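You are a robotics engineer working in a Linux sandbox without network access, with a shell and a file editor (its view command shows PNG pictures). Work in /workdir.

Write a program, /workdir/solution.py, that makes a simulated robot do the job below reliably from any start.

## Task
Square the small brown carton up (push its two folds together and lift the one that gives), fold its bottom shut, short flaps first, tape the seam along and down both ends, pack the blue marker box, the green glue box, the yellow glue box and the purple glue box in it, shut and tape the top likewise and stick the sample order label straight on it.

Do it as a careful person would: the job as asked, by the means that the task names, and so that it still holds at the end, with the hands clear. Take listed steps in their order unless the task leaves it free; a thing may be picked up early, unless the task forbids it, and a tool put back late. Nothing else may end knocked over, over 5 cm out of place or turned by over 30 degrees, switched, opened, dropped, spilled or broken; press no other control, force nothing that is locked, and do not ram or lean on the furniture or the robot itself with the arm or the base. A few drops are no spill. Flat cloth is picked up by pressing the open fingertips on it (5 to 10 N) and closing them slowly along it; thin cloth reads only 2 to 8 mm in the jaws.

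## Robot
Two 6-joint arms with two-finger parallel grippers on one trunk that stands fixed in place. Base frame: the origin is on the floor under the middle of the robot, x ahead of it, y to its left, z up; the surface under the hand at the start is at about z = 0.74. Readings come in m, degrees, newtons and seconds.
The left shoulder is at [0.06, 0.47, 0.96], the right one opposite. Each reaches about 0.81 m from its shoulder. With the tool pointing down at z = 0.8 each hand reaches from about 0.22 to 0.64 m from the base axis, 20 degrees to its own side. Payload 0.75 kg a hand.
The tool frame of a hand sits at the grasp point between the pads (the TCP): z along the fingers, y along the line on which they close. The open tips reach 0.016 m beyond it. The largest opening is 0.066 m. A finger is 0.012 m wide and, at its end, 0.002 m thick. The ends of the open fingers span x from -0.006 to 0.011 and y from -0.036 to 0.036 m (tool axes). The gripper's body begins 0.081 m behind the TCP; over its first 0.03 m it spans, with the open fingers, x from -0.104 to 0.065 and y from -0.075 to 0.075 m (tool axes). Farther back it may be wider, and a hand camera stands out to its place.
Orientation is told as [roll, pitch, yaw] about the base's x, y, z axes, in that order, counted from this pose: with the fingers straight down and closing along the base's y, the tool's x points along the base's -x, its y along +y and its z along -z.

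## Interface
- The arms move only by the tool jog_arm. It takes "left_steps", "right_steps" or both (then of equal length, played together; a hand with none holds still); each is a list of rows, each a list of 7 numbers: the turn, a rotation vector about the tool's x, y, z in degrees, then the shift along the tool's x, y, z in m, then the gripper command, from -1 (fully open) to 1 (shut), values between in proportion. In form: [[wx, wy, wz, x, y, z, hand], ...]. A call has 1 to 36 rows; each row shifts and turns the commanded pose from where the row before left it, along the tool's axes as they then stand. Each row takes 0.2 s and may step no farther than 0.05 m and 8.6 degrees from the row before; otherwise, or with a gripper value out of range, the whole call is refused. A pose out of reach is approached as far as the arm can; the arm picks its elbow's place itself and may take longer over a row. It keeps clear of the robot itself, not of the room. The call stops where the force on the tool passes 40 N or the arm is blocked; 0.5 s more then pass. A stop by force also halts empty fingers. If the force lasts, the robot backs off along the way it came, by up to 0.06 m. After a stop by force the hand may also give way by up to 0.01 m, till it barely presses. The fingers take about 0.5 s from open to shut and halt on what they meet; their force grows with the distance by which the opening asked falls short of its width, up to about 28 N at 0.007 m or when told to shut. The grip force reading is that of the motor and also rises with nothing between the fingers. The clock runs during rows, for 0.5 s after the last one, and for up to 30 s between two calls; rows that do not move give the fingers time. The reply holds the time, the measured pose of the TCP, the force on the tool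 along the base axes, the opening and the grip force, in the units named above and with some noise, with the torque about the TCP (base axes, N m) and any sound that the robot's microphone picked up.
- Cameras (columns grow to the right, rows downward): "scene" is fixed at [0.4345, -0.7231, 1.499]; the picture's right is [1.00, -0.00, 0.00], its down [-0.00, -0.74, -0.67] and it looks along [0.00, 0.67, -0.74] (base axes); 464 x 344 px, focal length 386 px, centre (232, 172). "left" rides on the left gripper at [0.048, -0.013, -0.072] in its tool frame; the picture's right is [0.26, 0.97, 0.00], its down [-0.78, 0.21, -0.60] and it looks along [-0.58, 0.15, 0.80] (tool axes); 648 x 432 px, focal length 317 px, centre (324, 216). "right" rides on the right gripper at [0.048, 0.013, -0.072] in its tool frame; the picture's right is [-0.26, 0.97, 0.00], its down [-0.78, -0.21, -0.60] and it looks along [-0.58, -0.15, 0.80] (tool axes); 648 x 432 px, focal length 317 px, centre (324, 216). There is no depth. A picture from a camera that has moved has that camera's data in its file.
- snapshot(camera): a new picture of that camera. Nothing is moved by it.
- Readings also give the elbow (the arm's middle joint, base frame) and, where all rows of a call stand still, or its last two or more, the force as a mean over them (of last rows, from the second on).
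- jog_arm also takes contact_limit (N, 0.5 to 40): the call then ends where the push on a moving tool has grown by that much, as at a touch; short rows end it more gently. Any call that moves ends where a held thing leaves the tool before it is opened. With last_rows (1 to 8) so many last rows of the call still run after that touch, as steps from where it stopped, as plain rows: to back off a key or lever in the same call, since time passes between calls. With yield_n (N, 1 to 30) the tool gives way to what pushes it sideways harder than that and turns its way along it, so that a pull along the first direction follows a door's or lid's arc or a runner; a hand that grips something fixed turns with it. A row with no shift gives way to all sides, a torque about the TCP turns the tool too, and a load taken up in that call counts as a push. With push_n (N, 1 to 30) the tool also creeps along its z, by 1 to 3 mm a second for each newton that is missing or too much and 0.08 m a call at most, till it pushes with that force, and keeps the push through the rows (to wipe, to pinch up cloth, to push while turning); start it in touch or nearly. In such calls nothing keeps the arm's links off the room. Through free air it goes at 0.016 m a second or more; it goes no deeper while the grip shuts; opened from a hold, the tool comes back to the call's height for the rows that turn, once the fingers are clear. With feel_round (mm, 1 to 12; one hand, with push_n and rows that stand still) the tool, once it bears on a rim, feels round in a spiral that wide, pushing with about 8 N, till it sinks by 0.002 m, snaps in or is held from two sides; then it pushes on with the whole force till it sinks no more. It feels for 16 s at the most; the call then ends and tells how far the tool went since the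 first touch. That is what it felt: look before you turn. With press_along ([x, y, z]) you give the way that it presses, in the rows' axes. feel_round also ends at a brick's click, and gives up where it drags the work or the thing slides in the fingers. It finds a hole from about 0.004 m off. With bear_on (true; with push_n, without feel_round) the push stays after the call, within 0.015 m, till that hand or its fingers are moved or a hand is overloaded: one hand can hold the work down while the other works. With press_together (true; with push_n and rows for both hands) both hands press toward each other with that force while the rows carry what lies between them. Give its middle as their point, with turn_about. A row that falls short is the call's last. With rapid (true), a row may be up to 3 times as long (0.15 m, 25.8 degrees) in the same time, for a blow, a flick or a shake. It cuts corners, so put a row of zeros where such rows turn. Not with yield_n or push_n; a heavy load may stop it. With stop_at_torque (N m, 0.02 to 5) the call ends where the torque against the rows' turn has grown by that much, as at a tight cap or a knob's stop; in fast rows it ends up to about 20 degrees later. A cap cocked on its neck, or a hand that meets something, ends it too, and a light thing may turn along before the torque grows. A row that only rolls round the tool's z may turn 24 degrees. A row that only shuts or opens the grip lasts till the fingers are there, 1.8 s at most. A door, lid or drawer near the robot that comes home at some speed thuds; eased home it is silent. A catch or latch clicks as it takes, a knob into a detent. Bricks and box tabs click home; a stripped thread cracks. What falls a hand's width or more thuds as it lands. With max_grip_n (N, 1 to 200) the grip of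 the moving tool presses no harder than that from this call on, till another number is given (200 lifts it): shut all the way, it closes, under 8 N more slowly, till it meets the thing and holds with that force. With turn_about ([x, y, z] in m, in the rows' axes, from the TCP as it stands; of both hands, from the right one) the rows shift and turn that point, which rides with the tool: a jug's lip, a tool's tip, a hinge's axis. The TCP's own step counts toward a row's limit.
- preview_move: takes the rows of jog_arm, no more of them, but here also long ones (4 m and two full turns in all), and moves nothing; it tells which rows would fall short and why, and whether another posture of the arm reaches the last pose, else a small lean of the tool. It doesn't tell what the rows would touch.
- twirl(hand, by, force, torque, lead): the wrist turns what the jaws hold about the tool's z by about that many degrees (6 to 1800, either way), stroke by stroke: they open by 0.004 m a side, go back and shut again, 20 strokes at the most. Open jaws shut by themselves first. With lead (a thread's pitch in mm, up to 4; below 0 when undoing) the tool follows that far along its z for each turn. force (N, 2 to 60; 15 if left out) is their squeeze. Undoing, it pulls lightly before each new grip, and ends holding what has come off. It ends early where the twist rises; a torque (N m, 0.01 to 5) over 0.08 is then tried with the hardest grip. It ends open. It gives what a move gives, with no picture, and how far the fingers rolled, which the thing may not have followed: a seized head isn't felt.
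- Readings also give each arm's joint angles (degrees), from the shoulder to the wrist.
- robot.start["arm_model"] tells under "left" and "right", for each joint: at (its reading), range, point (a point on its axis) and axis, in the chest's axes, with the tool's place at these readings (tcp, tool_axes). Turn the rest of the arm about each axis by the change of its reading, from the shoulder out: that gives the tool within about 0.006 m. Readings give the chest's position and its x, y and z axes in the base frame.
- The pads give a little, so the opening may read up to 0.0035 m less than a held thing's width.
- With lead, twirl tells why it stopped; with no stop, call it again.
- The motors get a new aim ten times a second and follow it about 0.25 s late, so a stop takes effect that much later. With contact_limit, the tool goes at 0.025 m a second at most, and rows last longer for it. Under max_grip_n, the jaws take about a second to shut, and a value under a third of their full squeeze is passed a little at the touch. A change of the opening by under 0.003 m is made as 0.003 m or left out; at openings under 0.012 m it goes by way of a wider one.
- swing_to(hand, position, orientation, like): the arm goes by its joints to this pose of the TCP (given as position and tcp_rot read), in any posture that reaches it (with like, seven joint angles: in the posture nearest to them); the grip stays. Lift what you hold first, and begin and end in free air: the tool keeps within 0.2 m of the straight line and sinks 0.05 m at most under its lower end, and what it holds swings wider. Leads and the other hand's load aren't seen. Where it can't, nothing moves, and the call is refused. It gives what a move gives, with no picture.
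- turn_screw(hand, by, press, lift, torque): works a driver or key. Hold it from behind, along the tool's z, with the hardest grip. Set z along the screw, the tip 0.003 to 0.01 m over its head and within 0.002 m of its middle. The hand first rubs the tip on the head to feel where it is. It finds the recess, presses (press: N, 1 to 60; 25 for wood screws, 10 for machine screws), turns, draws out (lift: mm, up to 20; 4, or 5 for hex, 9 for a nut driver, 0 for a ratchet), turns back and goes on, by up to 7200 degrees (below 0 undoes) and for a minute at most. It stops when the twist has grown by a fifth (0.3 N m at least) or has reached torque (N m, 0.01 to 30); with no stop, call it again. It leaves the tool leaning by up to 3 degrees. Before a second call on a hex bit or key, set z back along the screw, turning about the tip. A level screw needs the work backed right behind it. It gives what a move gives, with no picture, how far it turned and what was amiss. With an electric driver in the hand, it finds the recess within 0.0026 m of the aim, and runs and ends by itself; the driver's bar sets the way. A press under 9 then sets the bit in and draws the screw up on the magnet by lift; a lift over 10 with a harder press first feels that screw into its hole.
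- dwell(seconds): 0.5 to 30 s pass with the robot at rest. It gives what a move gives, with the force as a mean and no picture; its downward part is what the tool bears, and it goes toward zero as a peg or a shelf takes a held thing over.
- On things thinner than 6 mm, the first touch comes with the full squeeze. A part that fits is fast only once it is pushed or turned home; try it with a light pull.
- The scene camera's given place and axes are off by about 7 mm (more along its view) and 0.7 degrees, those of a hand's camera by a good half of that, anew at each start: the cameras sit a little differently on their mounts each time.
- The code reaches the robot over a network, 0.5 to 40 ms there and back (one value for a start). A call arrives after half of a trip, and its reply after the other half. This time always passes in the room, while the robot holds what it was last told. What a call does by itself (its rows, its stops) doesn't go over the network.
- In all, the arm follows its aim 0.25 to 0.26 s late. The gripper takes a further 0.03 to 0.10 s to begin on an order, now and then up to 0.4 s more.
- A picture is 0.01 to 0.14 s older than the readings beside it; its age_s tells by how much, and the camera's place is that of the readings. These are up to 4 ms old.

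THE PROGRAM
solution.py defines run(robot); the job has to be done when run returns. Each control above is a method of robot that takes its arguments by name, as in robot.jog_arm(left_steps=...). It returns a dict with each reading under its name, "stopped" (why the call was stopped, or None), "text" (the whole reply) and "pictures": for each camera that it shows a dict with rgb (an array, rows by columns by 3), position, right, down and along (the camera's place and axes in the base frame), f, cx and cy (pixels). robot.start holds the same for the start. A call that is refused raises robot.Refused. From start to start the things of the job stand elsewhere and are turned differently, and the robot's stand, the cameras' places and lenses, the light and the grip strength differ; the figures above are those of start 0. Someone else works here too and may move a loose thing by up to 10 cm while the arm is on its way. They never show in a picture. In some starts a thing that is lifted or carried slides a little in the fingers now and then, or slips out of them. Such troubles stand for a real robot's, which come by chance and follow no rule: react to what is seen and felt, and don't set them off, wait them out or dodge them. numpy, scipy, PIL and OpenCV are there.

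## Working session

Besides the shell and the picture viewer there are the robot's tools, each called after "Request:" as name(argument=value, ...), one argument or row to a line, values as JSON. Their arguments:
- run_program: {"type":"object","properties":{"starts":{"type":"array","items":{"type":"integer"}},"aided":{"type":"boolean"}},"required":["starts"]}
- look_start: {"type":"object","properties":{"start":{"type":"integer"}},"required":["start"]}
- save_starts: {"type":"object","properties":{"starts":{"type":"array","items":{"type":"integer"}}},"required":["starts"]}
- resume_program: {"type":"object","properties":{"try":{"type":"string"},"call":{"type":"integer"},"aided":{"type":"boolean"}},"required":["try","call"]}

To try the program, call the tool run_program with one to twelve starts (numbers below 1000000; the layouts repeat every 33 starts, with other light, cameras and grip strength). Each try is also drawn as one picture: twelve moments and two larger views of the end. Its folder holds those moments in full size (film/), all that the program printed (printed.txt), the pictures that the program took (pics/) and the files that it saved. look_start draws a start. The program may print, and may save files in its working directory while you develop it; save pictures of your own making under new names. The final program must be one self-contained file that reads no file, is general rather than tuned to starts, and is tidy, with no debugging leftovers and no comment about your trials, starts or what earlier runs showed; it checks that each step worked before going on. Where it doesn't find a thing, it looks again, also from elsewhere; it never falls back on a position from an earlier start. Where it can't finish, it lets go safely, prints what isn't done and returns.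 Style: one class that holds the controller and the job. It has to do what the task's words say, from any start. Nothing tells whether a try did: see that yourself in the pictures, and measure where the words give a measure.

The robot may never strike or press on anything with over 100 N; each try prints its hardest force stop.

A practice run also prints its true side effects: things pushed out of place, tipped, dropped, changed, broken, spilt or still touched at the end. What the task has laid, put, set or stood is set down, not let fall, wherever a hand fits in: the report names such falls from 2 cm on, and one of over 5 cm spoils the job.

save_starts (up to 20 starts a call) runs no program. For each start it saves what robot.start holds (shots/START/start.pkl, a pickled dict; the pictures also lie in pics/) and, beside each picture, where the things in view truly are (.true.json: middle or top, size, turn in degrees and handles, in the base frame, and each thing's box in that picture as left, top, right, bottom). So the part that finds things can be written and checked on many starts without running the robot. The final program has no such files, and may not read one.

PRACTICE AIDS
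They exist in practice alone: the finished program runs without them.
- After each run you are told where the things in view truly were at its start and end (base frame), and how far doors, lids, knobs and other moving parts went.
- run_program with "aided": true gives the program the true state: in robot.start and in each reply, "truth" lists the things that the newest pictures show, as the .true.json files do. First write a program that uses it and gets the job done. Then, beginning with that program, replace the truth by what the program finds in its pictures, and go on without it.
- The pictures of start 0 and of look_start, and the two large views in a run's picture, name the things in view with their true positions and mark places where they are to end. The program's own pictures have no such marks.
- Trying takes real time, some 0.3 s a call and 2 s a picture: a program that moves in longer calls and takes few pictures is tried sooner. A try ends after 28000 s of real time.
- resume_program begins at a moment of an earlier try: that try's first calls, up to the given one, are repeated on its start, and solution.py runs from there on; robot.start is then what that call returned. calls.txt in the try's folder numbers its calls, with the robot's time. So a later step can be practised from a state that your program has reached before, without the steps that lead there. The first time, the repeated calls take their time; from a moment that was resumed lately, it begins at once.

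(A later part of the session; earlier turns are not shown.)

```bash
cd /workdir && cat src/06_solid.py src/07_calibration.py src/08_vision.py
```

```text
# ---- Solids


def cuboid(T, size, centre=(0, 0, 0)):
    return carry(T, CUBE * size + centre)


def block(low, high):
    return np.where(CUBE < 0, low, high)


def beads(corners, spacing=.03):
    """Points that fill a cuboid."""
    edges = corners[[4, 2, 1]] - corners[0]
    return corners[0] + np.array(list(product(*(np.linspace(0, 1, int(n) + 2) for n in norm(edges) / spacing)))) @ edges


def distance(points, cuboids):
    """From each point to the nearest of the cuboids."""
    cuboids = np.asarray(cuboids)
    edges = cuboids[:, [4, 2, 1]] - cuboids[:, :1]
    axes, middles = unit(edges), cuboids.mean(1)[:, None]
    out = np.abs(points @ axes.reshape(-1, 3).T - np.sum(axes * middles, -1).ravel()) - norm(edges).ravel() / 2
    return norm(np.maximum(out, 0).reshape(*points.shape[:-1], -1, 3)).min(-1)


def spheres(arm, q, gap=OPEN, held=np.zeros((0, 3))):
    """Centres and radii of spheres that fill what the hand holds, the hand and, as the last eight, the arm."""
    T, _, origins = chain(arm, q)
    shoulder, elbow, wrist = (origins[..., k, None, :] for k in (1, 2, 3))
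    share = np.array([[.0], [.25], [.5], [.72]])
    own = np.vstack([held, HAND_SPHERES[:, :3] + HAND_SPHERES[:, 4:] * gap / 2 * Y])
    return (np.concatenate([carry(T, own), shoulder + share * (elbow - shoulder), elbow + share * (wrist - elbow)], -2),
            np.r_[np.zeros(len(held)), HAND_SPHERES[:, 3], [.045] * 4, [.035] * 4])


def between(a, b):
    """The least distance between two sets of spheres."""
    squares = norm(a[0])[..., None] ** 2 + norm(b[0])[..., None, :] ** 2 - 2 * a[0] @ b[0].swapaxes(-1, -2)
    return (np.sqrt(np.abs(squares)) - a[1][:, None] - b[1]).min((-1, -2))


def disc(T, radius, thickness, centre):
    return [cuboid(T @ pose(centre, rz(a)), (2 * radius, 2 * radius * np.tan(np.pi / 16), thickness))
            for a in np.arange(0, 180, 22.5)]


# ---- The shapes of the things: for each colour, the corners of some cuboids. Their figures begin with x, y and yaw.


def resting(name, figures):
    return flat_pose(*figures, {'gun': TABLE + .029, 'label': FEEDER_TOP}.get(name, TABLE))


def posed_shape(name, T):
    if name == 'gun':
        leader = [cuboid(T @ pose((.109, -.012, 0), rz(-60)), (.1, .002, .048)), cuboid(T, (.02, .02, .048), ROLLER)]
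        return {'orange': disc(T, .0545, .048, (.039, .0075, 0)) + leader,
                'blue': [cuboid(T, (.118, .024, .03), (-.094, -.017, 0))] + disc(T, .037, .001, (.039, .0075, .025))}
    if name == 'label':
        return {'white': [cuboid(T, LABEL)]}
    return {name: [cuboid(T, BOXES[name], BOXES[name][2] / 2 * Z)]}


def resting_shape(name, figures):
    return posed_shape(name, resting(name, figures))


def gun_grasp(slant, turn=0.):
    return pose([-.055, -.017, -.003], rz(turn) @ pointing(-X, -slant))


def label_grasp(turn, dip, yaw, x=0., z=0.):
    return pose((x, 0, z), ry(dip) @ rz(yaw)) @ tips(np.zeros(3), frame(X, -turn * Y))


def gun_solids(T):
    return [cuboid(T, (.13, .024, .03), (-.088, -.017, 0)), cuboid(T, (.104, .104, .058), (.039, .0075, 0)),
            cuboid(T @ pose((.117, -.035, 0), rz(-15)), (.074, .04, .058))]


def leaflet_solids(points):
    """The leaflet leans back by 35 degrees behind the work. It is placed by the points that were seen on it."""
    x, y, z = points[(np.abs(points - (.8, 0, .91)) < (.25, .6, .08)).all(1)].T
    if len(x) < 20:
        return [block([.62, -.4, 0], [2, .4, 1.02])]
    foot = x - (z - TABLE) * sin(35) / cos(35)
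    line = least_squares(lambda c: c[0] + c[1] * y - foot, [np.median(foot), 0], loss='cauchy', f_scale=.005)
    middle = np.percentile(y[np.abs(line.fun) <= np.median(np.abs(line.fun))], [1, 99]).mean()
    return [cuboid(flat_pose(line.x @ [1, middle], middle, -atan(line.x[1], 1)) @ pose(R=ry(35)), (.03, .5, .34), (.01, 0, .17))]


def carton_pose(stance, figures):
    """The middle of the carton's tube, with x along its length and z toward the end that is to be shut."""
    x, y, yaw, shear = figures[:4]
    if stance in ('flat', 'lying'):
        return flat_pose(x, y, yaw, TABLE + BOARD + WIDTH / 2 * sin(shear) + .003 * cos(shear) ** 2) @ pose(R=rx(90))
    return flat_pose(x, y, yaw, TABLE + HEIGHT / 2 + (LONG_FLAP if stance == 'upended' else BOARD / 2))


def carton_shape(stance, figures):
    """After the angle between its walls come those of the flaps at -y, +x, +y and -x, counted inward."""
    T, side = carton_pose(stance, figures), WIDTH * rz(figures[3]) @ X
    corners, parts = [a * LENGTH * X + b * side for a, b in ((-.5, -.5), (.5, -.5), (.5, .5), (-.5, .5))], []
    for k, angle in enumerate(figures[4:]):
        a, b = corners[k], corners[(k + 1) % 4]
        wall = T @ pose((a + b) / 2, frame(Z, b - a))
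        flap, hinge = (SHORT_FLAP, HEIGHT / 2 - BOARD) if k % 2 else (LONG_FLAP, HEIGHT / 2)
        below = 0 if stance == 'upright' else flap + hinge - HEIGHT / 2
        parts += [cuboid(wall, (norm(b - a) + BOARD, BOARD, HEIGHT + below), (0, -BOARD / 2, -below / 2)),
                  cuboid(wall @ pose((0, -BOARD / 2, hinge), rx(-angle)), (norm(b - a) - BOARD, BOARD, flap), flap / 2 * Z)]
    return {'brown': parts + [cuboid(T, (LENGTH, WIDTH, BOARD), -HEIGHT / 2 * Z)] * (stance == 'upright')}


# ---- Calibration


def features(view):
    grey = cv2.cvtColor(view.rgb, cv2.COLOR_RGB2GRAY)
    points, keys = cv2.SIFT_create(1500, contrastThreshold=.015, enable_precise_upscale=True).detectAndCompute(grey, None)
    if len(points) < 12:
        return np.ones((2, 3)), np.zeros((2, 128))
    rays = np.c_[(np.array([p.pt for p in points]) - view.centre) / view.f, np.ones(len(points))]
    return rays, np.sqrt(keys / keys.sum(1, keepdims=True))


def shared_points(views):
    """Pairs of views, and the rays along which both see the same point."""
    found, pairs, rays = [features(view) for view in views], [], []
    for i, j in combinations(range(len(views)), 2):
        (a, b), (A, B) = (found[i][0], found[j][0]), (views[i].pose, views[j].pose)
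        alike = found[i][1] @ found[j][1].T
        best, (second, top) = alike.argmax(1), np.partition(alike, -2)[:, -2:].T
        skew = np.cross(unit(a @ A[:3, :3].T), unit(b[best] @ B[:3, :3].T)) @ unit(A[:3, 3] - B[:3, 3])
        k = np.flatnonzero((alike.argmax(0)[best] == np.arange(len(a))) & (1 - top < .6 * (1 - second))
                           & (np.abs(skew) < .2) & (norm(a - b[best]) > .02))
        if len(k) >= 12:
            good = cv2.findEssentialMat(a[k, :2], b[best[k], :2], np.eye(3), cv2.USAC_ACCURATE, .999, .003)[1]
            if good is not None and good.sum() >= 10:
                k = k[good.ravel() > 0][:200]
                pairs += [(i, j)] * len(k)
                rays += list(unit(np.stack([a[k], b[best[k]]], 1)))
    return np.array(pairs), np.array(rays)


def camera_pose(view, arm):
    return forward(arm, view.q) @ view.mount @ arm.lens


def calibration(views, pairs, rays):
    """Models of both arms under which the views agree with each other, or None."""
    def arms(x):
        return {h: arm_model(h, errors) for h, errors in zip(HANDS, x.reshape(2, -1) * SPREAD)}

    def misses(x):
        arm = arms(x)
        T = np.array([camera_pose(view, arm[view.hand]) for view in views])[pairs]
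        d = np.einsum('nkij,nkj->nki', T[..., :3, :3], rays)
        normals = np.cross(unit(T[:, :1, :3, 3] - T[:, 1:, :3, 3]), d)
        return views[0].f * np.sum(normals[:, 0] * d[:, 1], 1) / norm(normals.reshape(-1, 6))

    if len(pairs) < 500:
        return None
    x, prior = np.zeros(2 * len(SPREAD)), np.eye(2 * len(SPREAD))
    for scale in np.r_[np.geomspace(30, .5, 12), [.5] * 4]:
        miss = misses(x)
        weight = .5 / np.hypot(scale, miss)
        J = np.array([misses(x + e) - misses(x - e) for e in prior / 1000]).T * 500 * weight[:, None]
        x = x - np.linalg.solve(J.T @ J + prior, J.T @ (miss * weight) + x)
    return arms(x) if np.median(np.abs(miss)) < .6 else None


def triangulated(views, pairs, rays):
    """The points in the room that pairs of views agree on."""
    T = np.array([view.pose for view in views])[pairs]
    d, eyes = np.einsum('nkij,nkj->nki', T[..., :3, :3], rays), T[..., :3, 3]
    across = np.eye(3) - d[..., None] * d[..., None, :]
    points = np.einsum('nij,nkjl,nkl->ni', np.linalg.pinv(across.sum(1)), across, eyes)
    miss = norm(np.einsum('nkij,nkj->nki', across, points[:, None] - eyes)).sum(1)
    return points[(miss < .002) & (norm(np.cross(d[:, 0], d[:, 1])) > .25)]


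# ---- Finding shapes in pictures


def white_balance(views):
    """The colour of the brightest of the pale pixels that are not burnt out."""
    pixels = np.vstack([view.rgb[::2, ::2].reshape(-1, 3) for view in views]).astype(float)
    pale = pixels[(pixels.max(1) < 230) & (pixels.min(1) > .72 * pixels.max(1))]
    pale = pale[np.argsort(-pale.min(1))[:len(pixels) // 50]]
    return np.median(pale / pale.mean(1, keepdims=True), axis=0) if len(pale) > 100 else np.ones(3)


def odds(view, colour):
    """A map that is 1 where the picture has the colour, -1 where it has another and 0 where it is grey or hidden."""
    def over(value, least, width):
        return np.clip((value - least) / width + .5, 0, 1)

    if colour not in view.odds:
        rgb = cv2.GaussianBlur((view.rgb / 255 / view.white).astype(np.float32), (0, 0), .6)
        hue, saturation, value = cv2.split(cv2.cvtColor(rgb, cv2.COLOR_RGB2HSV))
        saturation = saturation * value / (value + .03)
        if colour == 'white':
            view.odds[colour] = 2 * over(-saturation, -.14, .06) * over(value, .55, .2) - 1
        else:
            low, high, least = COLOURS[colour]
            saturation = saturation * (1 + over(value, .79, .16))
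            has = over(hue, low, 5) * over(-hue, -high, 5) * over(saturation, least, .1)
            if colour == 'blue':
                has = has * over(saturation * (hue - 180) / 60, .245, .06)
            known = np.maximum(over(saturation, .14, .06), over(value, .65, .1) * (colour == 'brown'))
            view.odds[colour] = has - (1 - has) * known
        for corners in view.fingers:
            cv2.fillConvexPoly(view.odds[colour], cv2.convexHull(np.int32(corners)), 0)
    return view.odds[colour]


def project(view, points):
    """Column, row and depth."""
    p = carry(inverse(view.pose), points)
    depth = np.maximum(p[..., 2:], .015)
    return np.concatenate([p[..., :2] / depth * view.f + view.centre, depth], -1)


def sample(image, pixels):
    return cv2.remap(image, pixels[..., :2].astype(np.float32), None, cv2.INTER_LINEAR)


def finger_outlines(view, tool, gap):
    """Pixels between which the camera's own fingers hide the room."""
    tip, root = (project(view, carry(tool, block((-.8 * x, gap / 2, z), (x, gap / 2 + y, z)) * [[[1, 1, 1]], [[1, -1, 1]]]))[..., :2]
                 for x, y, z in ((.009, .003, .018), (.024, .022, -.04)))
    return np.hstack([tip, tip + 4 * (root - tip)])


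def level(z):
    return np.dstack([GRID, np.full(GRID.shape[:2], z)])


def overhead(views, colour, z):
    """The odds of a colour on a level plane, as the views that look down on it have them."""
    points, total, weight = level(z), 0., .3
    for view in views:
        seen = sample(odds(view, colour), project(view, points)) * np.clip(unit(view.pose[:3, 3] - points)[..., 2], 0, 1) ** 3
        total, weight = total + seen, weight + np.abs(seen)
    return total / weight


def search(views, shape, figures, allowed, count):
    """Some likely figures, with different yaws, of a shape that may be anywhere on the allowed part of the grid."""
    def score(yaw):
        total = 0
        for colour, parts in shape(np.r_[0, 0, yaw, figures[3:]]).items():
            size = int(np.abs(np.array(parts)[..., :2]).max() / CELL) + 5
            inside = np.zeros((2 * size + 1,) * 2, np.uint8)
            for corners in [np.vstack(parts)] if colour == 'brown' else parts:
                cv2.fillConvexPoly(inside, cv2.convexHull(np.int32(corners[:, 1::-1] / CELL + size + .5)), 1)
            rim = cv2.dilate(inside, np.ones((7, 7))) - inside
            total = total + cv2.filter2D(maps[colour], -1, inside / inside.sum() - rim / rim.sum())
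        return np.where(allowed, total, -9)

    maps = {colour: overhead(views, colour, np.mean(parts, axis=(0, 1))[2]) for colour, parts in shape(figures).items()}
    yaws = figures[2] + np.arange(-90, 90, 10)
    scores = np.array([score(yaw) for yaw in yaws])
    for _ in range(count):
        k, i, j = np.unravel_index(scores.argmax(), scores.shape)
        scores[np.abs(yaws - yaws[k]) < 25] = -9
        yield np.r_[GRID[i, j], yaws[k], figures[3:]]


def outline(pixels, size):
    """Points on the outline of projected cuboids, as weights on their corners, and its outward normals there."""
    flat, mask, pieces = pixels.reshape(-1, 3)[:, :2], np.zeros(size, np.uint8), []
    for k, corners in enumerate(np.clip(pixels[..., :2], -3e4, 3e4)):
        a = cv2.convexHull(corners.astype(np.float32), returnPoints=False).ravel()
        cv2.fillConvexPoly(mask, np.int32(corners[a] * 16), 255, shift=4)
        pieces.append(np.c_[a, np.roll(a, -1)] + 8 * k)
    a, b = np.vstack(pieces).T
    counts = np.minimum(norm(flat[b] - flat[a]) / 5 + .7, 200).astype(int)
    share = (np.arange(counts.sum()) - np.repeat(np.cumsum(counts) - counts, counts) + .5) / np.repeat(counts, counts)
    a, b = np.repeat(a, counts), np.repeat(b, counts)
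    weights = np.eye(len(flat))[a] * (1 - share[:, None]) + np.eye(len(flat))[b] * share[:, None]
    points, normals = weights @ flat, unit(flat[b] - flat[a])[:, ::-1] * [1, -1]
    keep = ((points > 3) & (points < np.array(size[::-1]) - 4)).all(1)
    keep[keep] = mask[tuple(np.int32(points[keep] + 2 * normals[keep] + .5).T[::-1])] == 0
    return weights[keep], normals[keep]


def fit(views, shape, figures, spread, reach=.03):
    """Figures under which a shape's outline lies on the edges of its colours, the share of it that does, and how much."""
    prior, figures, steps = figures, np.array(figures, float), np.arange(-13, 14)
    for reach in np.r_[np.geomspace(reach, .005, 7), .005, .005]:
        shapes = [shape(figures + e) for e in np.vstack([0 * figures, np.diag(spread) / 100])]
        H, g = np.eye(len(figures)), (prior - figures) / spread
        right = wrong = 0
        for view, colour in product(views, shapes[0]):
            pixels = project(view, np.array([s[colour] for s in shapes]))
            weights, normals = outline(pixels[0], view.rgb.shape[:2])
            if not len(weights):
                continue
            pixels = weights @ pixels.reshape(len(shapes), -1, 3)
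            points, scale = pixels[0, :, :2], 1 / (weights @ (view.f / project(view, np.vstack(shapes[0][colour]))[:, 2]))
            pitch = np.maximum(1, reach / scale / 10)
            profile = sample(odds(view, colour), points[:, None] + (pitch[:, None] * steps)[..., None] * normals[:, None])
            windows = np.lib.stride_tricks.sliding_window_view(profile, 7, axis=1)
            inner, outer = windows[..., :3].mean(-1), -windows[..., 4:].mean(-1)
            best = np.arange(len(points)), (np.minimum(np.minimum(inner, outer), .8) - .02 * np.abs(steps[3:-3])).argmax(1)
            miss = (steps[3:-3][best[1]] + windows[best][:, 2:5].sum(1) / 2) * pitch * scale
            edge, noise = np.minimum(inner, outer)[best] > .4, .0007 + scale
            weight = edge / (noise ** 2 + reach ** 2 / 16 + miss ** 2) / 6
            J = np.sum((pixels[1:, :, :2] - points) * normals, -1) * scale * 100
            H, g = H + J * weight @ J.T, g + J @ (weight * miss)
            on = edge & (np.abs(miss) < .001 + 1.5 * noise)
            right, wrong = right + on.sum(), wrong + np.sum(~on & ((inner[:, 8] < -.5) | (outer[:, 12] < -.5)))
        figures = figures + np.linalg.solve(H, g) * spread
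    return SimpleNamespace(figures=figures, share=right / (right + wrong + 1), count=right, wrong=wrong,
                           doubt=np.sqrt(np.diag(np.linalg.inv(H))) * spread)


def levelling(views, things):
    """The small motion of the whole picture of the room that puts things, given as shape and figures, on the table."""
    def raised(shape, f):
        return {colour: np.array(parts) + f[3] * Z for colour, parts in shape(f[:3]).items()}

    fits = [fit(views, partial(raised, shape), np.r_[figures, 0], np.array([.05, .05, 20, .01]), .015) for shape, figures in things]
    x, y, _, z = np.array([f.figures for f in fits]).T
    doubt = np.array([.0008 + f.doubt[3] for f in fits])
    height, along, across = np.linalg.lstsq(np.vstack([np.c_[np.ones(len(x)), x - .45, y] / doubt[:, None], np.diag([0, 200, 100])]),
                                            np.r_[z / doubt, 0, 0, 0], rcond=None)[0]
    return turned(pose(-height * Z), np.degrees([-across, along, 0]), np.array([.45, 0, TABLE]))


def correction(view, shapes):
    """The small motion of a camera that brings known shapes into their places in its picture."""
    def moved(f):
        T = view.pose @ inverse(screw(f)) @ inverse(view.pose)
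        return {colour: carry(T, parts) for shape in shapes for colour, parts in shape.items()}

    return screw(fit([view], moved, np.zeros(6), np.array([.007, .007, .012, .7, .7, .7]), .025).figures)


def table_top(views):
    """A block over that part of the table which holds the things."""
    seen = overhead(views, 'table', TABLE) > .2
    x, y = GRID[:, 0, 0], GRID[0, :, 1]
    near = x[np.argmax(seen[:, np.abs(y + .02) < .57].mean(1) > .2)]
    across = y[seen[(x > near) & (x < .7)].mean(0) > .25]
    return block([near, across.min(initial=-.5), 0], [.8, across.max(initial=.4), 1])
```

```bash
cd /workdir && cat src/20_plan.py src/30_see.py
```

```text
    # ---- Planning

    def body(self, hand, q):
        held = self.held[hand] or EMPTY
        return spheres(self.arm[hand], q, max(self.gap[hand], held.width), held.points)

    def solids(self, skip=()):
        return [solid for name, solids in self.world.items() if name not in skip for solid in solids]

    def nearness(self, name, skip):
        """How far a thing stays from the others."""
        return distance(np.vstack([beads(part) for part in self.world[name]]), self.solids([name, *skip])).min()

    def clearance(self, hand, q, skip=()):
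        """How far the arm stays from itself and from the things in the room."""
        centres, radii = self.body(hand, q)
        own = between((centres[..., :-11, :], radii[:-11]), (centres[..., -8:, :], radii[-8:]))
        mounts = between((centres[..., :-8, :], radii[:-8]), MOUNTS)
        return np.min([(distance(centres, self.solids(skip)) - radii).min(-1), own, mounts], 0)

    def spacing(self, q):
        """How far the two arms stay from the distance at which the robot would stop them."""
        return between(*(self.body(h, q[h]) for h in HANDS)) - .015

    def strength(self, hand, q):
        """How much of the shoulder's torque is left over, as a share of it."""
        T, axes, origins = chain(self.arm[hand], q)
        levers = np.stack([origins[..., 2, :], origins[..., 3, :], T[..., :3, 3]], -2) - origins[..., :1, :]
        weights = 9.81 * (ARM_MASSES + (self.held[hand] or EMPTY).mass * Z)
        return 1 - np.abs(np.sum(np.cross(weights @ levers, Z) * axes[..., 1, :], -1)) / SHOULDER_TORQUE

    def imagine(self, paths, gaps):
        """Go through a motion in thought, and object if it comes too near to a joint's end or to anything."""
        count = max(len(path) for path in paths.values())
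        q = {h: np.array(paths.get(h, [self.goal[h]])) for h in HANDS}
        q = {h: path[np.minimum(np.arange(count), len(path) - 1)] for h, path in q.items()}
        self.gap.update(gaps)
        for hand in paths:
            spare = leeway(q[hand]) - 2, np.abs(q[hand][:, 4]) - 8, 50 * self.strength(hand, q[hand])
            if np.min(spare) < 2 * self.wary:
                raise Trouble(f'the {hand} arm would come to its limits')
            if self.clearance(hand, q[hand], (*self.touching, *['table'] * bool(self.wary))).min() < .001 + .005 * self.wary:
                raise Trouble(f'the {hand} arm would touch something')
            self.goal[hand] = q[hand][-1]
        if self.spacing(q).min() < 0:
            raise Trouble('the arms would meet')

    def feasible(self, action, *variant):
        """Whether an action gets through its rehearsal."""
        state = vars(self)
        self.__dict__ = {key: value.copy() if isinstance(value, dict) else value for key, value in state.items()}
        self.rehearsal = True
        try:
            action(*variant)
            return True
        except Trouble:
            return False
        finally:
            self.__dict__ = state

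    def perform(self, action, variants=((),), hands=HANDS, touching=()):
        """Do the first feasible variant of an action, with the wrists either way round. What has failed twice comes last."""
        before, name = (self.flip, self.touching), getattr(action, 'func', action).__name__
        variants = sorted(enumerate(variants), key=lambda pair: self.failures[name, pair[0]] // 2)
        try:
            for (k, variant), flips in product(variants, product((0, 1), repeat=len(hands))):
                self.flip, self.touching = {**before[0], **dict(zip(hands, flips))}, touching
                if self.feasible(action, *variant):
                    self.doubtful = self.doubtful | set(touching)
                    self.failures[name, k] += 1
                    action(*variant)
                    self.failures[name, k] -= 1
                    return
            raise Trouble('the arms cannot get at it')
        finally:
            self.flip, self.touching = before

    def reach(self, mark):
        """Bring the tools to these poses through free air."""
        ends = {h: postures(self.arm[h], T)[self.flip[h]] for h, T in mark.items()}
        if min(leeway(q) for q in ends.values()) < 0:
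            raise Trouble('the place is out of reach')
        self.travel(ends)

    def park(self, *hands):
        self.travel({h: REST for h in hands})

    def route(self, hand, end, scatter):
        """Joint angles that lead to a posture past everything and the other arm, or None."""
        def room(q):
            return np.min([self.clearance(hand, q), self.spacing({**self.goal, hand: q}), .02 + self.strength(hand, q) / 3], 0)

        def free(a, b):
            q = np.linspace(a, b, int(np.abs(b - a).max() / 2) + 2)
            return (room(q) > np.minimum(.025, (at_ends + norm(q[:, None] - ends) / 2000).min(1) - .003)).all()

        arm, ends = self.arm[hand], np.array([self.goal[hand], end])
        at_ends = room(ends)
        if free(*ends):
            return [end]
        lifted = [nearest_posture(arm, shifted(T, far * way), q) for q, T in zip(ends, forward(arm, ends))
                  for far in (.04, .08, .14, .2) for way in (Z, -T[:3, 2], unit(Z - X + SIDE[hand] * Y))]
        share = np.clip(self.random.uniform(-.3, 1.3, (400, 1)), 0, 1)
        spread = scatter * self.random.normal(size=(400, 6)) * self.random.random((400, 1)) * [35, 25, 25, 40, 30, 40]
        nodes = np.clip(ends[0] + share * (ends[1] - ends[0]) + spread, JOINT_MIN + 4, JOINT_MAX - 4)
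        nodes = np.vstack([nodes, REST] + [q for q in lifted if q is not None])
        nodes = np.vstack([ends, nodes[(room(nodes) > .03) & (leeway(nodes) > 3) & (np.abs(nodes[:, 4]) > 14)]])
        cost = norm((nodes[:, None] - nodes) * [1.5, 1.5, 1.2, .7, .7, .5]) ** 1.1 + 15
        for _ in range(600):
            after = csgraph.dijkstra(cost, indices=1, return_predecessors=True)[1]
            path = [0]
            while path[-1] >= 0:
                path.append(after[path[-1]])
            if path[-2] != 1:
                break
            legs = sorted(zip(path, path[1:-1]), key=min)
            blocked = next(((a, b) for a, b in legs if not free(nodes[a], nodes[b])), None)
            if not blocked:
                return list(nodes[path[1:-1]])
            cost[blocked] = cost[blocked[::-1]] = 0
        return None

    def travel(self, ends):
        """Bring one arm or both to these postures through free air. An arm that is in the way goes to rest first."""
        if self.rehearsal:
            return self.imagine({h: [q] for h, q in ends.items()}, {})
        for _ in range(6):
            todo = [(h, q) for h, q in ends.items() if np.abs(self.goal[h] - q).max() > .01]
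            if not todo:
                return None
            aside = [(OTHER[h], REST) for h, _ in todo if np.abs(self.goal[OTHER[h]] - REST).max() > .01]
            ways = ((h, self.route(h, q, scatter)) for scatter in (1, 2, .5, 1.5) for h, q in todo + aside
                    if self.spacing({**self.goal, h: q}) > -.005)
            hand, way = next((found for found in ways if found[1]), (None, None))
            if not way:
                break
            for q in way:
                self.sweep({hand: q})
                if np.abs(self.joints(hand) - q).max() > 20:
                    self.adopt(hand)
                    break
            if self.adrift[hand] or apart(self.tool(hand), self.target(hand))[0] > .007:
                self.anchor(hand)
        raise Trouble('there is no free way for the arms')

    # ---- Seeing

    def shape(self, name, stance=None):
        return partial(carton_shape, stance or self.stance) if name == 'carton' else partial(resting_shape, name)

    def spread(self, name, stance=None):
        return np.array([.03, .03, 15] + LOOSENESS[stance or self.stance] * (name == 'carton'))

    def note(self, name, figures):
        """Keep where a thing is, and the room that it takes up."""
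        self.place[name] = figures = np.array(figures, float)
        if name == 'gun':
            self.world[name] = gun_solids(resting(name, figures))
        elif name == 'label':
            self.world['feeder'] = [cuboid(flat_pose(*figures), FEEDER, (.025, 0, FEEDER[2] / 2))]
        if name != 'gun':
            self.world[name], = self.shape(name)(figures).values()

    def picture(self, camera):
        shot = self.call('snapshot', camera=camera)['pictures'][camera]
        told = pose(shot['position'], np.column_stack([shot['right'], shot['down'], shot['along']]))
        view = SimpleNamespace(hand=camera, pose=told @ self.lens, rgb=np.ascontiguousarray(shot['rgb']), odds={}, fingers=[],
                               white=self.white.get(camera), f=shot['f'], centre=np.array([shot['cx'], shot['cy']]) - .5)
        if camera in HANDS:
            self.mount[camera], view.q = inverse(self.read(camera)) @ told, self.joints(camera)
            view.mount = inverse(forward(self.nominal[camera], view.q)) @ told
            view.pose = camera_pose(view, self.arm[camera])
            view.fingers = finger_outlines(view, self.tool(camera), self.opening(camera))
        return view

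    def vantage(self, hand, point, offset):
        """A free posture in which the camera sees a point, clear of the fingers, from about this offset."""
        for nearer in np.arange(0, 1, .1):
            eye = point + offset + nearer * (SHOULDER[hand] + (.2, -.1 * SIDE[hand], .25) - point - offset)
            camera = pose(eye, frame(point - eye, X) @ rz(np.arange(0, 360, 15)) @ rx(-15))
            q = postures(self.arm[hand], camera @ inverse(self.mount[hand])).reshape(-1, 6)
            q = q[(leeway(q) > 6) & (np.abs(q[:, 4]) > 15)]
            q = q[self.clearance(hand, q) > .04] if len(q) else q
            if len(q):
                return min(q, key=lambda p: np.abs(p - self.goal[hand]).sum() + np.abs(p - REST).sum())
        return REST

    def guesses(self, name, views, within):
        """Ways in which a thing may stand: as it was last or, failing that, otherwise and within this distance of there."""
        stance, figures = self.stance, self.place.get(name, np.array([.45, 0, -90 * (name == 'carton')]))
        if name in self.place:
            yield stance, figures
        if not within:
            return
        ways = [(stance, figures)]
        if name == 'carton':
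            early = stance in ('flat', 'lying') or (stance == 'upended' and figures[[5, 7]].max() < 45)
            ways = ways[:name in self.place] + [(way, np.r_[figures[:3], shear, flaps * 2])
                                                for k, (way, shear, *flaps) in enumerate(STAGES) if way == stance or (early and k < 5)]
        floor = level(TABLE + .01)
        allowed = (norm(GRID - figures[:2]) < within) & (distance(floor, [self.table]) == 0)
        allowed &= distance(floor, self.solids((name, 'table', 'stand') + ('feeder',) * (name == 'label'))) > .01
        for stance, figures in ways:
            for found in search(views, self.shape(name, stance), figures, allowed, 2 if name == 'carton' else 4):
                yield stance, found

    def recognise(self, name, views, within, least=.65):
        """Find a thing in pictures, with at least this share of its outline in place."""
        fits = []
        for stance, figures in self.guesses(name, views, within):
            found = fit(views, self.shape(name, stance), figures, self.spread(name, stance))
            if found.share > least and found.count > 25:
                fits.append((found, stance))
                if found.share > .85 and found.count > 40:
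                    break
        if fits:
            found, self.stance = max(fits, key=lambda f: f[0].count * f[0].share ** 2)
            self.note(name, found.figures)
        return bool(fits)

    def watch(self, name, hands=HANDS):
        """Look at a thing from the sides, and from elsewhere if it isn't found there."""
        if self.rehearsal:
            return
        views, hands = [], [h for h in hands if not self.held[h]]
        self.park(*(h for h in HANDS if h not in hands))
        self.gap.update({h: OPEN for h in hands})
        for offset, within, least in ((-.08, .26, .33), .15, .72), ((-.2, .15, .4), .3, .65), ((.05, .3, .4), 2, .55):
            point = np.mean(self.world[name], axis=(0, 1))
            self.travel({h: self.vantage(h, point, np.array(offset) * (1, SIDE[h], 1)) for h in hands})
            views += [self.picture(h) for h in hands]
            if self.recognise(name, views, within, least):
                self.align_scene()
                return
        raise Trouble(f'the {name} is not to be seen')

    def confirm(self, name, camera='scene'):
        """With the hands over a thing, see that it is still there. What was doubted in this step has been looked at anew."""
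        if self.rehearsal:
            return None
        view, spread = self.picture(camera), self.spread(name)
        spread[3:] /= 10
        found = fit([view], self.shape(name), self.place[name], spread, .02)
        change = found.figures - self.place[name]
        there = found.wrong < found.count * (1 + (name == 'gun')) + 10 and norm(change[:2]) < .012 and abs(change[2]) < 6
        if not there and (name, camera) not in self.alarms:
            self.alarms.add((name, camera))
            self.doubtful.add(name)
            raise Trouble(f'the {name} is not where it was')
        if there and camera in HANDS and found.share > .8:
            self.note(name, found.figures)
        return view

    def inspect(self, hand, cameras, slide, droop=.5, twist=.5):
        """See that a thing is still in the hand, and how it sits there now. Returns whether that could be made out."""
        def shape(figures):
            return dict(list(posed_shape(held.name, T @ screw(figures) @ held.pose).items())[:1])

        if self.rehearsal:
            return True
        held, T = self.held[hand], self.tool(hand)
        self.expect(abs(self.opening(hand) - held.width) < .007, f'the {held.name} is no longer in the fingers')
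        views, spread = [self.picture(camera) for camera in cameras], np.array([slide, slide / 5, slide, droop, 5, twist])
        swings = (0, 7, 14, -7, -14) if held.name == 'gun' else (0,)
        found = max((fit(views, shape, np.r_[0, 0, 0, 0, swing, 0.], spread, .015) for swing in swings), key=lambda f: f.count * f.share)
        seen = found.share > .45 and found.count > 30
        if seen:
            held.pose, held.points = screw(found.figures) @ held.pose, carry(screw(found.figures), held.points)
        return seen

    def align_scene(self):
        """Make the scene camera agree with the hands' cameras on where the things are."""
        view = self.picture('scene')
        view.white = self.white.setdefault('scene', white_balance([view]))
        shapes = [self.shape(name)(self.place[name]) for name in self.place if name in self.world and name != 'label']
        self.lens = self.lens @ correction(view, shapes)

    def survey(self):
        """Tour the table with both cameras, work out the arms' errors from what they see, and find the things."""
        tour = SURVEY + self.random.normal(0, 2, SURVEY.shape) * bool(self.white)
        self.travel({h: tour[0] for h in HANDS})
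        views = []
        for q in tour:
            self.sweep({h: q for h in HANDS})
            views += [self.picture(h) for h in HANDS]
        self.white = {h: white_balance([view for view in views if view.hand == h]) for h in HANDS}
        pairs, rays = shared_points(views)
        arms = calibration(views, pairs, rays)
        self.expect(arms, 'the pictures do not fit together')
        self.arm, self.place = arms, {}
        self.world = {name: self.world[name] for name in ('table', 'stand')}
        for view in views:
            view.white, view.pose = self.white[view.hand], camera_pose(view, arms[view.hand])
        self.world['leaflet'] = leaflet_solids(triangulated(views, pairs, rays))
        self.table = table_top(views)
        for name in 'carton', 'gun', 'label', *BOXES:
            self.expect(self.recognise(name, views, 2, .55), f'the {name} is not to be seen')
        motion = levelling(views, [(self.shape(name), self.place[name]) for name in ('gun', *BOXES)])
        for hand in HANDS:
            arms[hand].base = motion @ arms[hand].base
        for view in views:
            view.pose = motion @ view.pose
        for name in self.place:
            self.recognise(name, views, 0, .55)
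        self.home = dict(self.place)
        self.align_scene()
        self.world['beside'] = [block([0, self.table[:, 1].max() + .03, 0], [2, 2, .8])]
```

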